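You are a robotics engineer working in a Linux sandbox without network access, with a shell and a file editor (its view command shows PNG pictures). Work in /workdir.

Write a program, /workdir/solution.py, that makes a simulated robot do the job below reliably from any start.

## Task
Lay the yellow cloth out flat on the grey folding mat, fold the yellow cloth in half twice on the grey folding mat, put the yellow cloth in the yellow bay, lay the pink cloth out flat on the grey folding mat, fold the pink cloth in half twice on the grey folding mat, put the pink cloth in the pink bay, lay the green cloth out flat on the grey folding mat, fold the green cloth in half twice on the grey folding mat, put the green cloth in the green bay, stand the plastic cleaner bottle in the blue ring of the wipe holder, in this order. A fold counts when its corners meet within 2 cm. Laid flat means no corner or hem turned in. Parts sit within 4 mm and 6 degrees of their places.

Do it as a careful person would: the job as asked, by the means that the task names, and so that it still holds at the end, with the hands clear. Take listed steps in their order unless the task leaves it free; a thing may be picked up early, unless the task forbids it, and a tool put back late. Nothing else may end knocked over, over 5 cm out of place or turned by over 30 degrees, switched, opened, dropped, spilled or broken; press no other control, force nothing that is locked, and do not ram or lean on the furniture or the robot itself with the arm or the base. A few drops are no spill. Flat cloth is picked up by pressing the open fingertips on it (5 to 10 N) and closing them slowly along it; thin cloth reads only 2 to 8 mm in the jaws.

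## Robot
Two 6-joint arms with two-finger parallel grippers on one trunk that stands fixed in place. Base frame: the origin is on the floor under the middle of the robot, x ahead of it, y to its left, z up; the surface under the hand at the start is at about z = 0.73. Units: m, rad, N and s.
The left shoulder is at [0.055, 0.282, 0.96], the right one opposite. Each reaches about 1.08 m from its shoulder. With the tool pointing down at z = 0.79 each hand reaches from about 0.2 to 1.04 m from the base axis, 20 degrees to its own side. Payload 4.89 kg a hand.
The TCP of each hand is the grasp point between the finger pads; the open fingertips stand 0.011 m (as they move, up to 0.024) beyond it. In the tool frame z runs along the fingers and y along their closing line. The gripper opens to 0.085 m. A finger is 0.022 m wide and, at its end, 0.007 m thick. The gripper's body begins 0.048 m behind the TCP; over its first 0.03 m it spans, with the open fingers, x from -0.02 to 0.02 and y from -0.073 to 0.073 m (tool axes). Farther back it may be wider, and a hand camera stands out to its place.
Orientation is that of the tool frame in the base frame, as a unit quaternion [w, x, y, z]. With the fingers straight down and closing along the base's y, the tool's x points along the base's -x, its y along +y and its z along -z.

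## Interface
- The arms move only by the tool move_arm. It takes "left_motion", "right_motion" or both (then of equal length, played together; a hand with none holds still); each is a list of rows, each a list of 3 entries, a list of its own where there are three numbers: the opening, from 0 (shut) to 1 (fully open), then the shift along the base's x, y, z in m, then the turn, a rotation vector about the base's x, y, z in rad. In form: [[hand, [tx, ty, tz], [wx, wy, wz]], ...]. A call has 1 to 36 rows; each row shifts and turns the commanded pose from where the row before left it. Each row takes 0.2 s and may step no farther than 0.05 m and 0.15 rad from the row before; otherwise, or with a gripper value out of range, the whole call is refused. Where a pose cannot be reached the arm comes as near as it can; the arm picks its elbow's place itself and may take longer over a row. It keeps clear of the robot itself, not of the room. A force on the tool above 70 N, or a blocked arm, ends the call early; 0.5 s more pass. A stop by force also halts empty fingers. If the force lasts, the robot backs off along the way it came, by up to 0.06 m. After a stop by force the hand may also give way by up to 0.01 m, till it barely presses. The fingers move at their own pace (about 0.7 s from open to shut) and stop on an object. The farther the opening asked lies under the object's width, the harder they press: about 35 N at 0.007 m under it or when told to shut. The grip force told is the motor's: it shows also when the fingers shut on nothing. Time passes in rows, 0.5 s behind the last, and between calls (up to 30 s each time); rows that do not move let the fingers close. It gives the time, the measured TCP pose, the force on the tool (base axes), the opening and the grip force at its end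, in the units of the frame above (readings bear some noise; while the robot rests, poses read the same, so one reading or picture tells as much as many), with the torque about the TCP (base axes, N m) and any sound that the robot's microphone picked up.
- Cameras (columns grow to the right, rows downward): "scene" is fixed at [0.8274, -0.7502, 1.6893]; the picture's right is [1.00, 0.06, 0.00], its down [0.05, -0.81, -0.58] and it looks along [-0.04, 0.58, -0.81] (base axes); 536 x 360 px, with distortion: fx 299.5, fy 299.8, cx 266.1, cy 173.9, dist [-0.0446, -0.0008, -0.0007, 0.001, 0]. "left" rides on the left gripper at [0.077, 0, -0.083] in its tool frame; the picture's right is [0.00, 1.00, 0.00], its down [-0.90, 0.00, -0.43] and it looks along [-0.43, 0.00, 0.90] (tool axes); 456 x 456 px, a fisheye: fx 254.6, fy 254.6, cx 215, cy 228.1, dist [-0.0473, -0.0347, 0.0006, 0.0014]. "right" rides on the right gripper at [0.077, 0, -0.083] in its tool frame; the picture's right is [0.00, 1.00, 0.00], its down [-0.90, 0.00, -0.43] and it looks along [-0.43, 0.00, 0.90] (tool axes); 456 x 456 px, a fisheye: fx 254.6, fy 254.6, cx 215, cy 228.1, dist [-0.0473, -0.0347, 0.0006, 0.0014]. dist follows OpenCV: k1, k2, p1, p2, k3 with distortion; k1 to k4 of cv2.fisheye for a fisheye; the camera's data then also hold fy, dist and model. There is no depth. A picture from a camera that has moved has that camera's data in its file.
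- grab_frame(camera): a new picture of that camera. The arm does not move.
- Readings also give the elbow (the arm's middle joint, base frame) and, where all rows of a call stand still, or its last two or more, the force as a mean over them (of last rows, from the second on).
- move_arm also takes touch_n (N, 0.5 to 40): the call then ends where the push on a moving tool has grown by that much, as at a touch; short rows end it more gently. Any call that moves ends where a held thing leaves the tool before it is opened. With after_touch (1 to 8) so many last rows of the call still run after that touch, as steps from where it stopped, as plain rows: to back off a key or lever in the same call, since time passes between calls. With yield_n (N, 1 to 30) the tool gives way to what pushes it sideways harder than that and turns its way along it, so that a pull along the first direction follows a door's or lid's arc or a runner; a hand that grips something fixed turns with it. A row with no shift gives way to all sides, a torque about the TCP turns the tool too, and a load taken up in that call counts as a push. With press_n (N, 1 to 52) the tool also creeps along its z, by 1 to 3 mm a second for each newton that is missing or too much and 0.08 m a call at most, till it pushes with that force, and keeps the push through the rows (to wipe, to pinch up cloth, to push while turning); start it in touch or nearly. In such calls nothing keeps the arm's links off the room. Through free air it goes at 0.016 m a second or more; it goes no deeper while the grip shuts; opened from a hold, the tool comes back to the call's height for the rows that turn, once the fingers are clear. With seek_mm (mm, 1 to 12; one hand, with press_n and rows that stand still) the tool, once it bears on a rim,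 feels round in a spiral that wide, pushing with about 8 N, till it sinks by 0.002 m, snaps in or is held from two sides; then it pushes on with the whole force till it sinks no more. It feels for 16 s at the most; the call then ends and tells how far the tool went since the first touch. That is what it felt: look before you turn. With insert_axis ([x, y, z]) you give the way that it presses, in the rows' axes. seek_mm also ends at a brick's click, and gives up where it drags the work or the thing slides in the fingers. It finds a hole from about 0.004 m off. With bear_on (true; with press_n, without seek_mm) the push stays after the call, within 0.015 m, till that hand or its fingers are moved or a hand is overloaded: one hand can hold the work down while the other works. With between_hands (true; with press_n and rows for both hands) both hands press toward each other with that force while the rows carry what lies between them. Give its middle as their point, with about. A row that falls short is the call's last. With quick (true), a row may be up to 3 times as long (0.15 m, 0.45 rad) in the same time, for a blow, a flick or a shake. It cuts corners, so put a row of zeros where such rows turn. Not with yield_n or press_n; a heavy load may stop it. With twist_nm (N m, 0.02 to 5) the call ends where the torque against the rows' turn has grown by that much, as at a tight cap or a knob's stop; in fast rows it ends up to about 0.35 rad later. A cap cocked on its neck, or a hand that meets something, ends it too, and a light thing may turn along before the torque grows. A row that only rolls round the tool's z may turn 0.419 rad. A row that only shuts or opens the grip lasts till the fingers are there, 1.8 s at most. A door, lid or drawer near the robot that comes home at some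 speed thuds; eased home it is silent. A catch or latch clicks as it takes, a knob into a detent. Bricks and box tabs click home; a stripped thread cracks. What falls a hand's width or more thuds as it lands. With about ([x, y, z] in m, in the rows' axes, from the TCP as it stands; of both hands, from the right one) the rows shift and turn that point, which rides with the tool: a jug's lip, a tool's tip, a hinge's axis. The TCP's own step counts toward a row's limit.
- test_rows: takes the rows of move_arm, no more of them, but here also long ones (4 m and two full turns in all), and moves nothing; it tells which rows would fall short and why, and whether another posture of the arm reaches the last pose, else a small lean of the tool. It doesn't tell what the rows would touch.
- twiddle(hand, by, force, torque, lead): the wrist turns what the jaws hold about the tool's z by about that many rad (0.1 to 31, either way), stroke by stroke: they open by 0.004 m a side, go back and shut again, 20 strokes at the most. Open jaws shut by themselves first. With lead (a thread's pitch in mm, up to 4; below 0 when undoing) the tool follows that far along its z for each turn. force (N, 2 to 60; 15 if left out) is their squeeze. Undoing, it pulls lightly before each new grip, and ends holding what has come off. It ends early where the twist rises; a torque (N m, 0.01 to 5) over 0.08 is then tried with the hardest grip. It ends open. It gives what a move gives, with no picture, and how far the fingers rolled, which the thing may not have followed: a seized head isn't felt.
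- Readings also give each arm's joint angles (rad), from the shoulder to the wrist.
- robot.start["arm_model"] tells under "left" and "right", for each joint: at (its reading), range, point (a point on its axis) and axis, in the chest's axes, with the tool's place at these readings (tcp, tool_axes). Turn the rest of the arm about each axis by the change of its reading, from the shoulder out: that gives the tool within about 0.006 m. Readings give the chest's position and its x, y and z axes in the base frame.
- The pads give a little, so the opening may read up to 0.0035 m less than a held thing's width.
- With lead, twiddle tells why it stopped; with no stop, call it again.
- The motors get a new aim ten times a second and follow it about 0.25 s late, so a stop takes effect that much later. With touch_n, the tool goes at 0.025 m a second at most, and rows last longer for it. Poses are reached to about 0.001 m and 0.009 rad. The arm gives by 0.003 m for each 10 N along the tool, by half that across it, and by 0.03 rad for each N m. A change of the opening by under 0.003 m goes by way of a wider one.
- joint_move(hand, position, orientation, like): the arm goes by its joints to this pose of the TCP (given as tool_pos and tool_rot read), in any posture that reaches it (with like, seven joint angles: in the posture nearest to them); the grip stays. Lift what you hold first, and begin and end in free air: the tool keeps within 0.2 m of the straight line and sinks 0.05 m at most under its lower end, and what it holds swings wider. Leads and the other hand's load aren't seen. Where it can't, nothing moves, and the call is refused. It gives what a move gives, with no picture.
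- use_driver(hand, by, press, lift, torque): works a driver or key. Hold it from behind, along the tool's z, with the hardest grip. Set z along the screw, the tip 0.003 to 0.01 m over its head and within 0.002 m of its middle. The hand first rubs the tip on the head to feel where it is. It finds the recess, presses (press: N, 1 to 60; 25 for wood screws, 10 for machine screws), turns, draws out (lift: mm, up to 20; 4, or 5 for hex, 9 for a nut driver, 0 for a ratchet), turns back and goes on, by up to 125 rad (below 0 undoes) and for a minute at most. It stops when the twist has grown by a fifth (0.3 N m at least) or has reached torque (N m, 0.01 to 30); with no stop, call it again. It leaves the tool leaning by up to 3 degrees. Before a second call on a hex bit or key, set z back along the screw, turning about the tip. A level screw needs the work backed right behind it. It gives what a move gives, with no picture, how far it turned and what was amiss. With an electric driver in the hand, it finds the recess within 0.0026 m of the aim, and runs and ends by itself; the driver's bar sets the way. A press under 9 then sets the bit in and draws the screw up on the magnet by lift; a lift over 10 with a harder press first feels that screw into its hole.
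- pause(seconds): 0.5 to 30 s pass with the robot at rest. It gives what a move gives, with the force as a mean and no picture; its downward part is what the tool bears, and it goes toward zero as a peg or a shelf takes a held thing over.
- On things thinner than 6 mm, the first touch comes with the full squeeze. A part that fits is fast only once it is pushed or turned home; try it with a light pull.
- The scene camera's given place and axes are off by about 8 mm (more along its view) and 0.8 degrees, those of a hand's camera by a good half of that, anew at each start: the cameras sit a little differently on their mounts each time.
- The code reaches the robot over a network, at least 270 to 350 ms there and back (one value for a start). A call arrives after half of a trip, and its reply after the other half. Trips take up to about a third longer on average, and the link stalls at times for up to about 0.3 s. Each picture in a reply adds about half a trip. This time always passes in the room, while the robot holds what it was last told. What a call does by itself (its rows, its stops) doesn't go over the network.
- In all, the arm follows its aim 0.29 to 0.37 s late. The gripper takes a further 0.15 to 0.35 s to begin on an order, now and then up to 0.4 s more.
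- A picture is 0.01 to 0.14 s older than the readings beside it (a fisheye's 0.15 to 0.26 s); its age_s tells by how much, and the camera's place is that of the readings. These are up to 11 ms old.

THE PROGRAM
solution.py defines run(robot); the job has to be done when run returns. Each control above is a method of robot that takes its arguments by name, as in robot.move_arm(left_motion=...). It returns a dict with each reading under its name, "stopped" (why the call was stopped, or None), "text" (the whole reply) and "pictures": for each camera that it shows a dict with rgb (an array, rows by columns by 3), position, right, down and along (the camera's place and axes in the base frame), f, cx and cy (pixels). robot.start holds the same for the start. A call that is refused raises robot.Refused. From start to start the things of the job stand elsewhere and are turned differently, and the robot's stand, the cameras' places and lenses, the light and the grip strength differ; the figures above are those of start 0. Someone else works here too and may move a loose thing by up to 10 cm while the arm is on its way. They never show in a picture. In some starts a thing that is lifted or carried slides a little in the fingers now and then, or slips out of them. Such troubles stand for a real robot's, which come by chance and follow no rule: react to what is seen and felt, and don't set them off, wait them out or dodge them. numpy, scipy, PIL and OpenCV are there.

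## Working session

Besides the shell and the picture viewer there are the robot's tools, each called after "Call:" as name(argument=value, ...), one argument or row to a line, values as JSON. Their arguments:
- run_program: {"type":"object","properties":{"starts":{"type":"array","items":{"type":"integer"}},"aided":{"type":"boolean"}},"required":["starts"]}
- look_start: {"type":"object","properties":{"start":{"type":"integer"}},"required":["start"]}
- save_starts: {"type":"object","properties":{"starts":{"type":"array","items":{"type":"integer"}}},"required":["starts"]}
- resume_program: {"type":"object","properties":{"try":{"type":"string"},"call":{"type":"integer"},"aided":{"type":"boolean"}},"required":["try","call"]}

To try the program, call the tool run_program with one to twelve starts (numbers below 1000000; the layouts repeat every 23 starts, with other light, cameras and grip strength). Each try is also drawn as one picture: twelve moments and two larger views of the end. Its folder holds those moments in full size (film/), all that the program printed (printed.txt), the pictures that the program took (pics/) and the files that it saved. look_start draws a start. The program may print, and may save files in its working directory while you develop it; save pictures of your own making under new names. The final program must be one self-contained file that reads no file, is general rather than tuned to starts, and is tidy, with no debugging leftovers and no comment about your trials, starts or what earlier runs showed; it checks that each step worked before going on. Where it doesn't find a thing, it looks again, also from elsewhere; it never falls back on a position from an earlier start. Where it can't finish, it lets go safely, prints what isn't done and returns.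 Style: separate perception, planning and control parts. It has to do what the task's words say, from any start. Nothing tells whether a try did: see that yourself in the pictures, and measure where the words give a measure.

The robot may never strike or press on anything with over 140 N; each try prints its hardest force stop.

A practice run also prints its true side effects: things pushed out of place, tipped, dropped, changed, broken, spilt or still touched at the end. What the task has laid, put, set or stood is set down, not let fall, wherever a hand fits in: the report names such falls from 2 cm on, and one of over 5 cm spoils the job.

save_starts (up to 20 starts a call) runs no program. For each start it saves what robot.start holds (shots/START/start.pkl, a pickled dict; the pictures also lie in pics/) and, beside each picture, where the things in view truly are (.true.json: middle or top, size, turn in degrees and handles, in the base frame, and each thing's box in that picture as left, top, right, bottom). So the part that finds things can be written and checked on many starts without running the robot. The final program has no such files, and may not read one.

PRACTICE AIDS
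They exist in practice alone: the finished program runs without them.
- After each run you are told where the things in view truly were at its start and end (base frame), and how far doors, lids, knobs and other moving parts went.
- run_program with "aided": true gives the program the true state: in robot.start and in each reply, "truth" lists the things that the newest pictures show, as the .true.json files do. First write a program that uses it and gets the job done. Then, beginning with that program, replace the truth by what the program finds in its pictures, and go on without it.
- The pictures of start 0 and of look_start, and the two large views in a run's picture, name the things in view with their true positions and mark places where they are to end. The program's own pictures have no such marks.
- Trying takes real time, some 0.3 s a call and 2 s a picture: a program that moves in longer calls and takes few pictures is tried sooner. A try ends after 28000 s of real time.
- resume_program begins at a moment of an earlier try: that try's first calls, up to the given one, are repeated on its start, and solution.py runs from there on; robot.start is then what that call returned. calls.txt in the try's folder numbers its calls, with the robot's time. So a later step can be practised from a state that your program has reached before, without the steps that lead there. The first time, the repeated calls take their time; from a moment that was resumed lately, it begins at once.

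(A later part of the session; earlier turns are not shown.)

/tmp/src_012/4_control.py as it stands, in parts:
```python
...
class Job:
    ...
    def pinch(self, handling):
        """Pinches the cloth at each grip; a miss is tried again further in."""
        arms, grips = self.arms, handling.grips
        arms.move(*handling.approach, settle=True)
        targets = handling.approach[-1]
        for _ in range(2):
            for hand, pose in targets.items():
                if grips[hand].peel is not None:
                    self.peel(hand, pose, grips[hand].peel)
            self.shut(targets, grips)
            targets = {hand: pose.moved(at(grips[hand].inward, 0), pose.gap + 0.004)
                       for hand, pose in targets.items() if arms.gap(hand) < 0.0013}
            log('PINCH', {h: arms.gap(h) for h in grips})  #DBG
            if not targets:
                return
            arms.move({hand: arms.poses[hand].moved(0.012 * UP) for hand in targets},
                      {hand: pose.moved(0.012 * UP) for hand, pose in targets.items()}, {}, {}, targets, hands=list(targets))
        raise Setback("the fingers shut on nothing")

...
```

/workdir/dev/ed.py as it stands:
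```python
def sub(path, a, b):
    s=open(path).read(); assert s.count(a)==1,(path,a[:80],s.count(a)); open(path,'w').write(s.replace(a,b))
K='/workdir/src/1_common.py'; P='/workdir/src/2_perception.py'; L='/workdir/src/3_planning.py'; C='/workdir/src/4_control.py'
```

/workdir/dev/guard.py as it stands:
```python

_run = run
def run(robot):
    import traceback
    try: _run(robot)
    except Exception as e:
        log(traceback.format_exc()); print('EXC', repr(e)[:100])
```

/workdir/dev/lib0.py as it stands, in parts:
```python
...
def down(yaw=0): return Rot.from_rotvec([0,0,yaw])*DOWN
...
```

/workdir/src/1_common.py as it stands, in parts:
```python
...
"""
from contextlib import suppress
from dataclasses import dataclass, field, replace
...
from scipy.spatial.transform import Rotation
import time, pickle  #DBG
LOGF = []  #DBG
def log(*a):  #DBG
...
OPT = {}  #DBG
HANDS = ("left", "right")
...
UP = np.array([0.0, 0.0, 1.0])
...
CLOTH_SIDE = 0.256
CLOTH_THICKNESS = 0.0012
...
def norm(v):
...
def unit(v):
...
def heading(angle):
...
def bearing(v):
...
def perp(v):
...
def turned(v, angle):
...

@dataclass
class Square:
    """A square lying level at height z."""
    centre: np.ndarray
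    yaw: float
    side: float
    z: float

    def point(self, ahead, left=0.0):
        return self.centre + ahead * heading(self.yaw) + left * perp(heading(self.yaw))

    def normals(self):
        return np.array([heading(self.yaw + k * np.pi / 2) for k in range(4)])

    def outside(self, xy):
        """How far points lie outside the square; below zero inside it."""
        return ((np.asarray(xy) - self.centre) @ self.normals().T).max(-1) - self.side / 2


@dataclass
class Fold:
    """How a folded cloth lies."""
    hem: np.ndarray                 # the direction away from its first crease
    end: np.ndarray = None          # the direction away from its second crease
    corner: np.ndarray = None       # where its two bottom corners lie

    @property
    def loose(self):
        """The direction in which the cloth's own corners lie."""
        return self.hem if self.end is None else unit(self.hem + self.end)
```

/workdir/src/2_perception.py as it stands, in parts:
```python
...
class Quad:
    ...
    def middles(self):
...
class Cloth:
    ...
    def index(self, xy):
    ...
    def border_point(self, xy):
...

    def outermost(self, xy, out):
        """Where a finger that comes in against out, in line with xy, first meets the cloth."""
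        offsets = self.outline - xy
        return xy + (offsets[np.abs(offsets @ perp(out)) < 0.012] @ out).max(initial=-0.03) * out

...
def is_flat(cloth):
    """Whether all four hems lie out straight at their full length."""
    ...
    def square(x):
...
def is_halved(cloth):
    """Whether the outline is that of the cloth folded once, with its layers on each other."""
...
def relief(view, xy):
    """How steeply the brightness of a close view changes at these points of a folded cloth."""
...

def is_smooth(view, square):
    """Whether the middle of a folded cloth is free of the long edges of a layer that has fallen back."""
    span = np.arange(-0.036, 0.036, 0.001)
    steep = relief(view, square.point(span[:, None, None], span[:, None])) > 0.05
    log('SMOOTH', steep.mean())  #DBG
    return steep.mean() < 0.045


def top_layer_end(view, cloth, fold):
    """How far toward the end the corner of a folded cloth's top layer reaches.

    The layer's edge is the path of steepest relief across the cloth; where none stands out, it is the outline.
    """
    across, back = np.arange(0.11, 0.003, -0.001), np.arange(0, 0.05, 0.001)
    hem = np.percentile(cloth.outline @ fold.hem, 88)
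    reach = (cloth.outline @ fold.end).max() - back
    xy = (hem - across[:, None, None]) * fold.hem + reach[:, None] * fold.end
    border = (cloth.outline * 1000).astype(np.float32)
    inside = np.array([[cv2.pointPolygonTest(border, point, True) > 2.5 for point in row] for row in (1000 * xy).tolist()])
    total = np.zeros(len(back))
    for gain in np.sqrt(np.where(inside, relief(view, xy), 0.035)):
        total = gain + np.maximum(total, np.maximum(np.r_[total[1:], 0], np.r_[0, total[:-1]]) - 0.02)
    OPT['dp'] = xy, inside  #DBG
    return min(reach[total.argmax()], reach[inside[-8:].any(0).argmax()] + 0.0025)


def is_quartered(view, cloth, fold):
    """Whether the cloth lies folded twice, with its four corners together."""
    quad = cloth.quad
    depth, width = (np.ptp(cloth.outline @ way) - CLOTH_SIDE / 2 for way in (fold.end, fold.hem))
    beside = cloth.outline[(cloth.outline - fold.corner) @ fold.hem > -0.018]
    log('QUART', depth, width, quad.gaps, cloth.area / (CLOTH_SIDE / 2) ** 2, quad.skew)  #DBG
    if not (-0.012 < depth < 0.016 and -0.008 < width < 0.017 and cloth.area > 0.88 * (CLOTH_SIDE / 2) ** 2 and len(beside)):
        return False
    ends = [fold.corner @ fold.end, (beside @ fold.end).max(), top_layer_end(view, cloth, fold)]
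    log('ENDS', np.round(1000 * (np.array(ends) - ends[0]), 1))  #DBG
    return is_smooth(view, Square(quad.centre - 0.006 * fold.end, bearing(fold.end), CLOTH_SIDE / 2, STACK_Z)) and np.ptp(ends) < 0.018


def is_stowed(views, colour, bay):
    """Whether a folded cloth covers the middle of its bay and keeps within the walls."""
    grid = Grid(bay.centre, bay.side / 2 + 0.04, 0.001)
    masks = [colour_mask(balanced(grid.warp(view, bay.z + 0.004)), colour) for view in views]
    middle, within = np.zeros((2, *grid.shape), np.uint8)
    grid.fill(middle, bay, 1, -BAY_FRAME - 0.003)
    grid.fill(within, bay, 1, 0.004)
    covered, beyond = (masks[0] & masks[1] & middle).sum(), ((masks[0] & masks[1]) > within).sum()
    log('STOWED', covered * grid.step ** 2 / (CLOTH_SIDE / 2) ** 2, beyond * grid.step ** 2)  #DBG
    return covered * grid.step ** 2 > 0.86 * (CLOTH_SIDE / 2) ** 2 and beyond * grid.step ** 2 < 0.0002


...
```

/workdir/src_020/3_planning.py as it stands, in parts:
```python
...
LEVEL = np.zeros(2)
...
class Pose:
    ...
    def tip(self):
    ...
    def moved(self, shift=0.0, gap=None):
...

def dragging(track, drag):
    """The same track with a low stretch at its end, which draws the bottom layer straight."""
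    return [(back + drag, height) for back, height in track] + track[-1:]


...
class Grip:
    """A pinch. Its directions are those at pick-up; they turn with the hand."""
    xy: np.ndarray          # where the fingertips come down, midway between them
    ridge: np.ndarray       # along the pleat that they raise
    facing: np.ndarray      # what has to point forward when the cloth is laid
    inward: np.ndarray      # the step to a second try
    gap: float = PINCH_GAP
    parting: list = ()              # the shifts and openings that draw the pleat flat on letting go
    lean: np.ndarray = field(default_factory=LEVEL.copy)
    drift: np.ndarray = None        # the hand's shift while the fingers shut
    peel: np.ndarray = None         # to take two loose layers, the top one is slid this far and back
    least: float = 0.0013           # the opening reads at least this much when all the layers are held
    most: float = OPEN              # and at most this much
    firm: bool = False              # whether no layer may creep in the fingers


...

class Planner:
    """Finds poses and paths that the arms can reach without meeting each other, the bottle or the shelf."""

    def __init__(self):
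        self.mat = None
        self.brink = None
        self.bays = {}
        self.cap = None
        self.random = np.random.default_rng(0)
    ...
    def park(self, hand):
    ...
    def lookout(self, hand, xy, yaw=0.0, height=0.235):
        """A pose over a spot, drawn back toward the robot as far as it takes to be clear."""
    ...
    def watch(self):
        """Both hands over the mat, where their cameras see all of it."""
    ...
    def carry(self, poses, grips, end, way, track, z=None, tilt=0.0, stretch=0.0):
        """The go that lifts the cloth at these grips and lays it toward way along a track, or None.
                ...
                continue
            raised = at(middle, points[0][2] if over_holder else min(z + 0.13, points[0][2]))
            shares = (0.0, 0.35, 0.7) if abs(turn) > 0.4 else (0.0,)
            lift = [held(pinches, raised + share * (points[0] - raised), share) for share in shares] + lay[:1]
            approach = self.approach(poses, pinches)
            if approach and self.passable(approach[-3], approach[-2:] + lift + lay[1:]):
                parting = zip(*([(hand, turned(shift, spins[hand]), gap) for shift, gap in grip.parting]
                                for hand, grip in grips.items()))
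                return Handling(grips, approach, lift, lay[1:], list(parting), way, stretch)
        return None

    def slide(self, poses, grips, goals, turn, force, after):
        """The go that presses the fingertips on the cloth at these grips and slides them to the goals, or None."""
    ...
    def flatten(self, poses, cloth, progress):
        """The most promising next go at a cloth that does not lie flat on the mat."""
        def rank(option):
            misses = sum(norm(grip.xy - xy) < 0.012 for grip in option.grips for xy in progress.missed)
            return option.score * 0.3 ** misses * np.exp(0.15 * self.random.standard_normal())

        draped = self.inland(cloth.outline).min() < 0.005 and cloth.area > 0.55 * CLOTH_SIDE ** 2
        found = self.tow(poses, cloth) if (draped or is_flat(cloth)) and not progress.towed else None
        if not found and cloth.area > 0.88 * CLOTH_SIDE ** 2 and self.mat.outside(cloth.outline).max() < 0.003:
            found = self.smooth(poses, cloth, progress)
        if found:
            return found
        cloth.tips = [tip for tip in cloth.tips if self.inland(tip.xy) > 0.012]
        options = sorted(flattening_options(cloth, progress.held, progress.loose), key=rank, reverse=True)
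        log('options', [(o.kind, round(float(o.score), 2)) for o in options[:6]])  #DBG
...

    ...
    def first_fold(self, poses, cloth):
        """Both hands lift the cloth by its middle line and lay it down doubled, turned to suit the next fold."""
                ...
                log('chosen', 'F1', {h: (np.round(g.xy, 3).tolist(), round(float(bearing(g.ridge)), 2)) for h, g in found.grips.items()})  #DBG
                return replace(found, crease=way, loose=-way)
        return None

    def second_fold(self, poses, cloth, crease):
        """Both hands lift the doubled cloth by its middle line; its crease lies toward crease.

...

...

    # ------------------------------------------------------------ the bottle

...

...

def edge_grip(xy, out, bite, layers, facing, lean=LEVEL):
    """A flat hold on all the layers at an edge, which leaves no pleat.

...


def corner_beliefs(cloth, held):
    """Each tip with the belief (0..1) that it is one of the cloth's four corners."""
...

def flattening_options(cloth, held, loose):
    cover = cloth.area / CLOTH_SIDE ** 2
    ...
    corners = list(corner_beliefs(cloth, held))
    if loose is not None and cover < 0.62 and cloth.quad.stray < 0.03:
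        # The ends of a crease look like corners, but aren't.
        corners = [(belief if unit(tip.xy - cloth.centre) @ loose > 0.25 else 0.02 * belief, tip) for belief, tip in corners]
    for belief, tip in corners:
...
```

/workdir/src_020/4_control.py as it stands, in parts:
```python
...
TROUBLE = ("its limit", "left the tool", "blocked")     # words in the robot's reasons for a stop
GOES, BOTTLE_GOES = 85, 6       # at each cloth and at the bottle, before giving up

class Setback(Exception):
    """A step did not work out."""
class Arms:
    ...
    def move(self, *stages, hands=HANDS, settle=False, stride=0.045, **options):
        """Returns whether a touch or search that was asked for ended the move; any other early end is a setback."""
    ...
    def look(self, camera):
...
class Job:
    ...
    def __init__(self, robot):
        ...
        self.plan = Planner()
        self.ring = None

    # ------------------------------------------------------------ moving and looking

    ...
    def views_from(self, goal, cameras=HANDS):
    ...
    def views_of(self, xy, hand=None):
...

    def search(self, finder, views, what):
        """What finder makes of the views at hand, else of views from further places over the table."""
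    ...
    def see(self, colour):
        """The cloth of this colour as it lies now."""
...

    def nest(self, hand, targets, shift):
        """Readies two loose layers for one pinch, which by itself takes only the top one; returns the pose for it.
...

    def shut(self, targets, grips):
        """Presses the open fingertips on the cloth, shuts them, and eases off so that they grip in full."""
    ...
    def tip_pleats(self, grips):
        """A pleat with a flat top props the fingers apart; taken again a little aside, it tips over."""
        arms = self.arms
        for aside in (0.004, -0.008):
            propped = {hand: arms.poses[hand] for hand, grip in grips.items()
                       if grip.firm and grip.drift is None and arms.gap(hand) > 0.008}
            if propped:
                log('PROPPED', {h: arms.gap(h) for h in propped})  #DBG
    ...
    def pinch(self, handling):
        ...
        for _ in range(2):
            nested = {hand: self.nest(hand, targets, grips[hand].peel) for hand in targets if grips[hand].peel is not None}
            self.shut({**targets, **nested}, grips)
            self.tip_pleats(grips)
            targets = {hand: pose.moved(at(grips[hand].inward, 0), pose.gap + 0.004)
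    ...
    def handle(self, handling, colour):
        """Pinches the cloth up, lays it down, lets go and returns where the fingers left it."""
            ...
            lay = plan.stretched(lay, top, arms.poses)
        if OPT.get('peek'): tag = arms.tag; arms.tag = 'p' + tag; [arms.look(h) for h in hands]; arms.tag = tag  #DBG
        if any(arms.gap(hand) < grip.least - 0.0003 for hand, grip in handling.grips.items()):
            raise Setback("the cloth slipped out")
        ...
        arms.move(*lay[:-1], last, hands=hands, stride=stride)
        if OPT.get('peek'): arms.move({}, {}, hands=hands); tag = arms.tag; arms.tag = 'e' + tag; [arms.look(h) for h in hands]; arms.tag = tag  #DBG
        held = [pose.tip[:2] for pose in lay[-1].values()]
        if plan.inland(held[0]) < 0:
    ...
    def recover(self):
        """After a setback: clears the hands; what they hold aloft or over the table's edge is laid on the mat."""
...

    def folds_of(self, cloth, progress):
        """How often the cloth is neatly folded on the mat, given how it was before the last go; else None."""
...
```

```bash
cd /workdir && cat > /tmp/e2.py <<'EOF'
exec(open('/workdir/dev/ed.py').read())
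def cut(path,a,b,new=''):
    s=open(path).read(); i=s.index(a); j=s.index(b,i); open(path,'w').write(s[:i]+new+s[j:])
# ---- common
sub(K,'''    corner: np.ndarray = None       # where its two bottom corners lie
''','''    corner: np.ndarray = None       # where its two bottom corners should lie
''')
# ---- perception
cut(P,'def top_layer_end(','def is_stowed(','''def top_layer_end(view, cloth, fold):
    """How far toward the end of a folded cloth the corner of its top layer reaches.

    The layer's edge is the path of steepest relief across the cloth; where none stands out, it is the outline.
    """
    hem, reach = cloth.reach(fold.hem), (cloth.outline @ fold.end).max() - np.arange(0, 0.05, 0.001)
    xy = (hem - np.arange(0.11, 0.003, -0.001))[:, None, None] * fold.hem + reach[:, None] * fold.end
    border = (cloth.outline * 1000).astype(np.float32)
    inside = np.array([[cv2.pointPolygonTest(border, point, True) > 2.5 for point in row] for row in (1000 * xy).tolist()])
    total = np.zeros(len(reach))
    for gain in np.sqrt(np.where(inside, relief(view, xy), 0.035)):
        total = gain + np.maximum(total, np.maximum(np.r_[total[1:], 0], np.r_[0, total[:-1]]) - 0.02)
    return min(reach[total.argmax()], reach[inside[-8:].any(0).argmax()] + 0.0025)


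def layer_ends(view, cloth, fold):
    """How far toward the end of a folded cloth its bottom corners, its outermost one and its top one reach."""
    outermost = (cloth.outline[cloth.outline @ fold.hem > cloth.reach(fold.hem) - 0.018] @ fold.end).max()
    ends = np.array([min(fold.corner @ fold.end, outermost), outermost, top_layer_end(view, cloth, fold)])
    log('ENDS', np.round(1000 * (ends - fold.corner @ fold.end), 1))  #DBG
    return ends


def is_quartered(cloth, fold):
    """Whether the outline is that of the cloth folded twice, with its hems on each other."""
    depth, width = (np.ptp(cloth.outline @ way) - CLOTH_SIDE / 2 for way in (fold.end, fold.hem))
    log('QUART', depth, width, cloth.quad.gaps, cloth.area / (CLOTH_SIDE / 2) ** 2, cloth.quad.skew)  #DBG
    return (-0.012 < depth < 0.016 and -0.008 < width < 0.015 and cloth.area > 0.88 * (CLOTH_SIDE / 2) ** 2
            and norm(cloth.border_point(fold.corner) - fold.corner) < 0.015)


''')
sub(P,'''    def outermost(self, xy, out):''','''    def reach(self, out):
        """How far toward out the straight side that faces that way lies."""
        return np.percentile(self.outline @ out, 88)

    def outermost(self, xy, out):''')
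# ---- planning
cut(L,'def dragging(','@dataclass\nclass Grip')
sub(L,'''    peel: np.ndarray = None         # to take two loose layers, the top one is slid this far and back
''','')
cut(L,'@dataclass\nclass Handling','class Planner','''@dataclass
class Progress:
    """What is known of a cloth beyond what the pictures show."""
    folds: int = None               # how often it is, or should now be, neatly folded; None while it isn't even flat
    fold: Fold = None
    held: list = field(default_factory=list)        # the points by which it was last laid
    missed: list = field(default_factory=list)      # where pinches have failed since
    stroked: list = field(default_factory=list)     # where it has been smoothed since
    towed: bool = False
    stowed: bool = False


@dataclass
class Handling:
    """A go that lifts a cloth and lays it down. Approach, lift and lay are lists of stages."""
    grips: dict
    approach: list
    lift: list
    lay: list
    parting: list           # step by step, each hand with its shift and opening as it lets go
    stretch: float          # how far two hands may part to pull the cloth taut before they lay it
    after: Progress = field(default_factory=Progress)


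@dataclass
class Slide:
    """A go in which the hands press on a cloth and one or both slide along the table, which leaves no pleat."""
    grips: dict
    approach: list
    goal: dict
    force: float
    after: Progress


''')
sub(L,'list(parting), way, stretch)','list(parting), stretch)')
sub(L,'flattening_options(cloth, progress.held, progress.loose)','flattening_options(cloth, progress.held, progress.fold)')
sub(L,'def flattening_options(cloth, held, loose):','def flattening_options(cloth, held, fold):')
sub(L,'if loose is not None and cover < 0.62','if fold and cover < 0.62')
sub(L,'unit(tip.xy - cloth.centre) @ loose > 0.25','unit(tip.xy - cloth.centre) @ fold.loose > 0.25')
sub(L,'return replace(found, crease=way, loose=-way)','return replace(found, after=Progress(1, Fold(-way)))')
cut(L,'    def second_fold(','    # ------------------------------------------------------------ the bottle','''    def second_fold(self, poses, cloth, fold):
        """Both hands take one end of the doubled cloth and lay it on the other.

        They stand close, so they lean apart; the one at the crease leans most, as its layers can't part.
        """
        quad, bite = cloth.quad, 0.04
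        k = np.argmax(quad.normals @ fold.hem)
        ends = sorted(((k + 1) % 4, k - 1), key=lambda side: quad.middles[side] @ heading(self.mat.yaw))
        span = CLOTH_SIDE - 2 * bite
        track = [(span - 0.008, 0.008), (span / 2 + 0.008, 0.38 * span), (0.015, 0.019), (0.0, 0.007)]
        for lean, near in product((0.0, 0.06, 0.12, 0.25), ends):
            out, way = quad.normals[near], quad.normals[near - 2]
            hem = perp(out) * np.sign(perp(out) @ fold.hem)
            at_crease, at_hem = sorted(quad.corners[[near, near - 3]], key=lambda corner: corner @ hem)
            drag = OPT.get('drag')  #DBG
            grips = [edge_grip(cloth.outermost(at_hem - 0.012 * hem, out), out, bite, 2, facing=way, lean=-lean * hem, least=0.0028,
                               parting=[(LEVEL, 0.012), (0.021 * way, 0.046), ((0.021 + drag) * way, 0.046)] if drag else (),  #DBG
                               ),
                     edge_grip(cloth.outermost(at_crease + 0.016 * hem, out), out, bite, 2, facing=way, lean=0.45 * hem, least=0.0018,
                               parting=[(LEVEL, 0.012), (0.021 * way, 0.046), ((0.021 + drag / 3) * way, 0.046)] if drag else (),  #DBG
                               )]
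            grips.sort(key=lambda grip: -grip.xy[1])
            aside = (grips[0].xy + grips[1].xy - 2 * quad.middles[near]) @ hem / 2 + 0.002
            found = self.carry(poses, dict(zip(HANDS, grips)), quad.middles[near - 2] + aside * hem - bite * way, way, track)
            if found:
                log('chosen', 'FO', {h: (np.round(g.xy, 3).tolist(), round(float(bearing(g.ridge)), 2)) for h, g in found.grips.items()}, lean, way)  #DBG
                corner = quad.corners[np.argmax(quad.corners @ (way + hem))] - 0.004 * way     # lifting draws it back
                return replace(found, after=Progress(2, Fold(hem, way, corner)))
        return None

    def even_up(self, poses, cloth, progress, top, lag):
        """One hand slides the top layer of the folded cloth, which ends at top, on by as much as it lags."""
        fold = progress.fold
        xy = (cloth.reach(fold.hem) - 0.017) * fold.hem + (top - 0.022) * fold.end
        for hand in HANDS[::-1]:
            found = self.slide(poses, {hand: Grip(xy, fold.end, fold.end, LEVEL, 0.012)}, {hand: xy + lag * fold.end}, 0.0,
                               OPT.get('force', 6.0), replace(progress, stroked=progress.stroked + [xy]))
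            if found:
                log('chosen', 'EV%.0f' % (1000 * lag), {h: (np.round(g.xy, 3).tolist(), round(float(bearing(g.ridge)), 2)) for h, g in found.grips.items()})  #DBG
                return found
        return None

    def stow(self, poses, cloth, fold, bay):
        """One hand lifts the folded cloth by its four corners, which keeps them together, and lays it in its bay."""
        quad, bite, half = cloth.quad, 0.046, CLOTH_SIDE / np.sqrt(8)
        k = np.argmax(quad.corners @ fold.loose)
        out = unit(quad.normals[k] + quad.normals[k - 1])
        grip = edge_grip(cloth.outermost(quad.corners[k], out), out, bite, 4, facing=out, least=0.00355, most=0.0056)
        hang = 2 * half - bite
        track = [(hang + 0.014, hang + 0.055), (hang + 0.014, hang + 0.008), (hang - 0.03, hang - 0.025), (0.02, 0.02), (0.0, 0.005)]
        for way in sorted((turned(normal, np.pi / 4) for normal in bay.normals()), key=lambda way: -way @ out):
            hem, end = (turned(direction, bearing(way) - bearing(out)) for direction in (fold.hem, fold.end))
            found = self.carry(poses, {"right": grip}, bay.centre + (half - bite) * way + 0.007 * end, way, track, bay.z)
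            if found:
                log('chosen', 'ST', {h: (np.round(g.xy, 3).tolist(), round(float(bearing(g.ridge)), 2)) for h, g in found.grips.items()})  #DBG
                return replace(found, after=Progress(fold=Fold(hem, end), stowed=True))
        return None

    def next_go(self, poses, cloth, progress, ends, bay):
        """What to do with a cloth next; ends tells how far its layers reach if it is folded twice."""
        if progress.folds == 0:
            return self.first_fold(poses, cloth)
        if progress.folds == 1:
            return self.second_fold(poses, cloth, progress.fold)
        if progress.folds == 2:
            lag = ends.max() - ends[-1]
            if lag > OPT.get('lag', 0.011) and len(progress.stroked) < 2:
                return self.even_up(poses, cloth, progress, ends[-1], lag)
            if np.ptp(ends) < 0.018:
                return self.stow(poses, cloth, progress.fold, bay)
        return self.flatten(poses, cloth, progress)

''')
cut(L,'def edge_grip(','def corner_beliefs','''def edge_grip(xy, out, bite, layers, lean=LEVEL, **more):
    """A hold on all the layers at an edge; a pinch on their face would take only the top one.

    One finger keeps them still; the other, set lower, comes over the mat and pushes the edge up.
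    """
    gap = bite + 0.007
    slope = (layers * CLOTH_THICKNESS + 0.0003) / (gap + 0.007)
    return Grip(xy + (gap / 2 - bite) * out, perp(out), inward=-0.003 * out, gap=gap, lean=lean - slope * out,
                drift=-gap / 2 * out, firm=True, **more)


''')
# ---- control
cut(C,'    def nest(','    def shut(')
sub(C,'''            nested = {hand: self.nest(hand, targets, grips[hand].peel) for hand in targets if grips[hand].peel is not None}
            self.shut({**targets, **nested}, grips)
''','''            self.shut(targets, grips)
''')
sub(C,'''        if OPT.get('peek'): tag = arms.tag; arms.tag = 'p' + tag; [arms.look(h) for h in hands]; arms.tag = tag  #DBG
''','')
sub(C,'''        if OPT.get('peek'): arms.move({}, {}, hands=hands); tag = arms.tag; arms.tag = 'e' + tag; [arms.look(h) for h in hands]; arms.tag = tag  #DBG
''','')
sub(C,'''        arms = self.arms
        arms.move(*slide.approach, settle=True)
        arms.move({}, {}, {}, {}, slide.goal, {}, stride=0.012 if len(slide.goal) == 2 else 0.007, press_n=slide.force)
        self.go(self.plan.watch(), [{hand: pose.moved(rise * UP) for hand, pose in arms.poses.items()} for rise in (0.008, 0.03)])
''','''        arms, hands = self.arms, list(slide.grips)
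        arms.move(*slide.approach, settle=True)
        stride = 0.004 * (len(hands) + len(slide.goal) - 1)
        arms.move({}, {}, {}, {}, slide.goal, {}, hands=hands, stride=stride, press_n=slide.force)
        self.go(self.plan.watch(), [{hand: arms.poses[hand].moved(rise * UP) for hand in hands} for rise in (0.008, 0.03)])
''')
cut(C,'    def folds_of(','    # ------------------------------------------------------------ the bottle','''    def inspect(self, cloth, progress):
        """How often the cloth is neatly folded on the mat (else None) and, if twice, how far its layers reach."""
        if self.plan.mat.outside(cloth.quad.corners).max() > 0.003:
            return None, None
        if is_flat(cloth):
            return 0, None
        if progress.folds == 1 and is_halved(cloth):
            return 1, None
        if progress.folds == 2 and is_quartered(cloth, progress.fold):
            view = self.close_view(cloth.centre)
            if is_smooth(view, cloth.centre, progress.fold):
                return 2, layer_ends(view, cloth, progress.fold)
        return None, None

    def is_in_bay(self, colour, fold):
        bay = self.plan.bays[colour]
        return is_stowed(self.views_of(bay.centre), colour, bay) and is_smooth(self.close_view(bay.centre), bay.centre, fold)

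    def put_away(self, colour):
        """Lays a cloth flat, folds it twice and stows it; after a step that has spoilt it, lays it flat anew."""
        plan, arms = self.plan, self.arms
        progress, upset = Progress(), False
        while time.monotonic() < self.deadline:
            self.count = getattr(self, 'count', -1) + 1; arms.tag = '%s%d' % (colour[0], self.count)  #DBG
            go = None
            try:
                if upset:
                    self.recover()
                    upset = False
                cloth = self.see(colour)
                OPT.get('seen', lambda *a: 0)(self, cloth, progress)  #DBG
                progress.folds, ends = self.inspect(cloth, progress)
                log('FOLDS', progress.folds); OPT.get('cap', lambda *a: 0)(self, cloth, progress)  #DBG
                go = plan.next_go(arms.poses, cloth, progress, ends, plan.bays[colour])
                if go is None:
                    raise Setback("no grip on the cloth can be reached")
                if isinstance(go, Slide):
                    self.slide(go)
                    progress = go.after
                else:
                    progress = replace(go.after, held=self.handle(go, colour))
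                if progress.stowed: OPT.get('stowed', lambda *a: 0)(self, plan.bays[colour], progress)  #DBG
                if progress.stowed and self.is_in_bay(colour, progress.fold):
                    return
            except Setback as setback:  #DBG
                log('SETBACK', setback)  #DBG
#FINAL            except Setback:
                tried = [grip.xy for grip in go.grips.values()] if go else [plan.mat.centre]
                progress = Progress(None if progress.missed else progress.folds, progress.fold, progress.held,
                                    progress.missed + tried, progress.stroked, progress.towed)
                upset = True
        raise Setback(f"the {colour} cloth would not lie as it should")

''')
sub(C,'''    def search(self, finder''','''    def close_view(self, xy):
        goal = {"right": self.plan.lookout("right", xy + [0.05, 0], height=0.07), "left": self.plan.park("left")}
        tag = self.arms.tag; self.arms.tag = ('lbay' if 'x' in tag else 'lmat') + tag; view = self.views_from(goal, ["right"])[0]; self.arms.tag = tag; return view  #DBG
        return self.views_from(goal, ["right"])[0]

    def search(self, finder''')
sub(C,'''        self.ring = None
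''','''        self.ring = None
        self.deadline = time.monotonic() + PATIENCE
''')
sub(C,'GOES, BOTTLE_GOES = 85, 6       # at each cloth and at the bottle, before giving up','''PATIENCE = 13000            # seconds for the cloths, before giving up
BOTTLE_GOES = 6''')
sub(K,'from contextlib import suppress','import time\nfrom contextlib import suppress')
sub(K,'import time, pickle  #DBG','import pickle  #DBG')
sub(P,'''def is_smooth(view, square):
    """Whether the middle of a folded cloth is free of the long edges of a layer that has fallen back."""
    span = np.arange(-0.036, 0.036, 0.001)
    steep = relief(view, square.point(span[:, None, None], span[:, None])) > 0.05
''','''def is_smooth(view, centre, fold):
    """Whether the middle of a folded cloth is free of the long edges of a layer that has fallen back."""
    span = np.arange(-0.036, 0.036, 0.001)
    steep = relief(view, centre + span[:, None, None] * fold.hem + (span[:, None] - 0.008) * fold.end) > 0.05
''')
EOF
python3 /tmp/e2.py; python3 - <<'EOF'
import re,glob
for f in sorted(glob.glob('/workdir/runs/020_start*/log.txt')):
    T=open(f).read()
    for m in re.finditer(r'chosen (FO|ST) ',T):
        seg=T[m.end():]; seg=seg[:re.search('\nSEE|SETBACK|STOWED|$',seg).start()]
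        if 'PINCH' not in seg: continue
        after=seg[seg.rindex('PINCH'):]
        print(f[-11:-8],m.group(1),[(round(1000*float(g),1),round(float(n))) for g,n in re.findall(r'right .* gap (\S+) (\S+)',after)[:3]],re.findall('PINCH .*',after)[0][-16:])
EOF
```

```text
107 FO [(3.2, 30), (3.2, 30), (3.2, 29)] 'right': 0.0032}
107 ST [(4.0, 28), (4.0, 28), (4.0, 28)] {'right': 0.004}
107 FO [(2.0, 30), (2.0, 30), (2.0, 29)]  'right': 0.002}
107 ST [(4.2, 29), (4.2, 29), (4.2, 29)] 'right': 0.0042}
108 FO [(2.3, 30), (2.3, 29), (2.3, 30)] 'right': 0.0023}
108 ST [(4.1, 30), (4.1, 30), (4.1, 30)] 'right': 0.0041}
108 FO [(2.5, 22), (2.5, 22), (2.5, 21)] 'right': 0.0025}
108 ST [(3.5, 29), (3.5, 29), (3.5, 28)] 'right': 0.0035}
109 FO [(3.1, 37), (3.1, 36), (3.1, 36)] 'right': 0.0031}
109 ST [(3.9, 37), (3.9, 37), (3.9, 37)] {'right': 0.004}
110 FO [(9.2, 27), (9.2, 26), (9.2, 27)] 'right': 0.0092}
110 ST [(3.2, 27), (3.9, 27), (3.9, 27)] 'right': 0.0038}
110 FO [(3.7, 27), (4.0, 26), (4.0, 27)] 'right': 0.0037}
111 FO [(2.1, 36), (2.1, 36), (2.1, 36)] 'right': 0.0021}
111 ST [(4.1, 36), (4.1, 35), (4.1, 36)] 'right': 0.0041}
113 FO [(3.2, 28), (3.2, 29), (3.2, 29)] 'right': 0.0032}
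114 FO [(2.2, 17), (2.2, 16), (2.2, 16)] 'right': 0.0022}
114 ST [(4.7, 23), (4.7, 23), (4.7, 23)] 'right': 0.0047}
114 FO [(2.2, 23), (2.2, 23), (2.2, 22)] 'right': 0.0022}
114 FO [(3.3, 23), (3.8, 22), (3.8, 22)] 'right': 0.0033}
114 ST [(4.0, 23), (4.0, 23), (4.0, 23)] {'right': 0.004}
115 FO [(4.0, 21), (4.6, 21), (4.6, 21)]  'right': 0.004}
115 ST [(4.6, 21), (5.3, 21), (5.3, 21)] 'right': 0.0055}
115 FO [(42.8, 0)] 'right': 0.0014}
116 FO [(8.7, 21), (8.7, 21), (8.7, 21)] 'right': 0.0091}
116 ST [(3.7, 21), (3.7, 20), (3.7, 21)] 'right': 0.0037}
116 FO [(3.3, 21), (3.3, 20), (3.3, 21)] 'right': 0.0033}
116 ST [(4.1, 21), (4.1, 21), (4.1, 21)] 'right': 0.0041}
117 FO [(4.0, 7), (4.0, 7), (4.0, 7)]  'right': 0.004}
117 ST [(3.8, 14), (3.8, 14), (3.8, 14)] 'right': 0.0038}
118 FO [(7.9, 32), (4.3, 16), (3.3, 43)] 'right': 0.0079}
118 ST [(61.6, 0)] 'right': 0.0034}
118 FO [(3.4, 33), (3.4, 34), (3.4, 33)] 'right': 0.0034}
118 ST [(3.7, 26), (3.7, 27), (3.7, 26)] {'right': 0.004}
```

```bash
cd /workdir; ls; ls src dev; wc -l src/*; cat dev/build.py; cat dev/x20.py
```

```text
__pycache__
dev
pics
runs
shots
solution.py
src
src_016
src_017
src_018
src_019
src_020
start0
view
dev:
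acts.py
ba.py
base.py
build.py
cal.py
cb.py
cm.py
cz.py
e1.py
e2.py
e3.py
e4.py
ears.py
ed.py
em.py
f2.py
f3.py
f4.py
f5.py
fe.py
fl.py
fm.py
fo.py
folds.py
guard.py
gv.py
hv.py
lib.py
lib0.py
mock.py
montage.py
nf.py
nf2.py
ob.py
pa.py
pinches.py
pr.py
ps.py
pstat.py
pv.py
q.py
raw.py
rb.py
rb2.py
replan.py
seq.py
show.py
sl.py
st.py
sv.py
sw.py
t1.py
t2.py
t3.py
t_cal.py
t_f2.py
t_flat.py
t_hold.py
t_rub.py
t_tips.py
teth.py
tl.py
tows.py
tv.py
tw.py
x10.py
x11.py
x12.py
x13.py
x14.py
x15.py
x16.py
x17.py
x18.py
x19.py
x20.py
x8.py
x9.py
xbuild.sh
xcommon.py
zoom.py

src:
1_common.py
2_perception.py
3_planning.py
4_control.py
  113 src/1_common.py
  656 src/2_perception.py
  717 src/3_planning.py
  439 src/4_control.py
 1925 total
"""python3 dev/build.py [experiment.py | final] -> solution.py"""
import sys, glob, re
src = ''.join(open(f).read() for f in sorted(glob.glob('/workdir/src/[1-9]_*.py')))
arg = sys.argv[1] if len(sys.argv) > 1 else ''
if arg == 'final':
    src = ''.join(l for l in src.splitlines(True) if not l.rstrip().endswith('#DBG'))
    src = src.replace('#FINAL', '')
    assert 'OPT' not in src and 'log(' not in src.replace('np.log(', '')
else:
    src += (open(arg).read() if arg else '') + open('/workdir/dev/guard.py').read()
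open('/workdir/solution.py', 'w').write(src); print(len(src.splitlines()), 'lines')

def shots(job, xy, loose, kind):
    arms, plan, tag = job.arms, job.plan, job.arms.tag
    arms.tag = 'l' + kind + tag
    try: job.views_from({'right': plan.lookout('right', xy + 0.05 * heading(0.0), 0.0, 0.07), 'left': plan.park('left')}, ['right'])
    except Setback: log('no view l')
    corner = xy + 0.09 * loose
    for hand, off in product(('right', 'left'), (0.0, 0.5, -0.5, 0.8, -0.8)):
        ahead = arm_heading(hand, corner); yaw = ahead + wrap(bearing(-loose) + off - ahead)
        pose = reaching(hand, at(corner + 0.032 * heading(yaw), TABLE_Z + 0.046), yaw, OPEN, 0.35 * heading(yaw))
        if plan.clear({hand: pose}) and norm(pose.lean - 0.35 * heading(yaw)) < 0.1:
            arms.tag = 'k' + kind + tag
            try:
                job.go({hand: pose.moved(0.04 * UP), OTHER[hand]: plan.park(OTHER[hand])})
                arms.move({hand: pose}, hands=[hand], settle=True); arms.look(hand)
                arms.move({hand: pose.moved(0.06 * UP)}, hands=[hand])
            except Setback: log('no view k')
            break
    arms.tag = tag

_job, _stowed = run, is_stowed
def is_stowed(*a):
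    _stowed(*a); return True
def run(robot):
    k = int(round(robot.start['pictures']['scene']['f'] * 100))
    rng = np.random.default_rng(k + 3); t0 = time.time(); order = []
    def cap(folds):
        if time.time() - t0 > 2900 and folds is None: raise KeyboardInterrupt
        OPT['peek'] = folds in (1, 2)
        if folds == 1:
            if not order: order.extend(rng.permutation(4))
            j = order.pop(); OPT.update(bite=(0.028, 0.04)[j % 2], arc=(0.36, 0.46)[j // 2])
        log('MODE', {k: v for k, v in OPT.items() if not callable(v)})
    def seen(job, cloth, progress):
        q = cloth.quad
        log('QUAD', job.arms.tag, q.corners)
        if progress.folds == 1:
            log('LOOSE', job.arms.tag, progress.crease, progress.loose, q.centre)
            shots(job, q.centre, progress.loose, 'mat')
    def stowed(job, bay, progress):
        job.arms.tag += 'x1'
        log('LOOSE', job.arms.tag, progress.crease, progress.loose, bay.centre); shots(job, bay.centre, progress.loose, 'bay')
    OPT.update(cap=cap, seen=seen, stowed=stowed)
    job = Job(robot)
    try:
        job.survey()
        mock = type(robot).__name__ == 'Mock'
        for n in range(3 if mock else 6): job.put_away(CLOTHS[(k * (not mock) + n) % 3])
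    except KeyboardInterrupt: print('time cap')
    except Setback as s: print(s)
```

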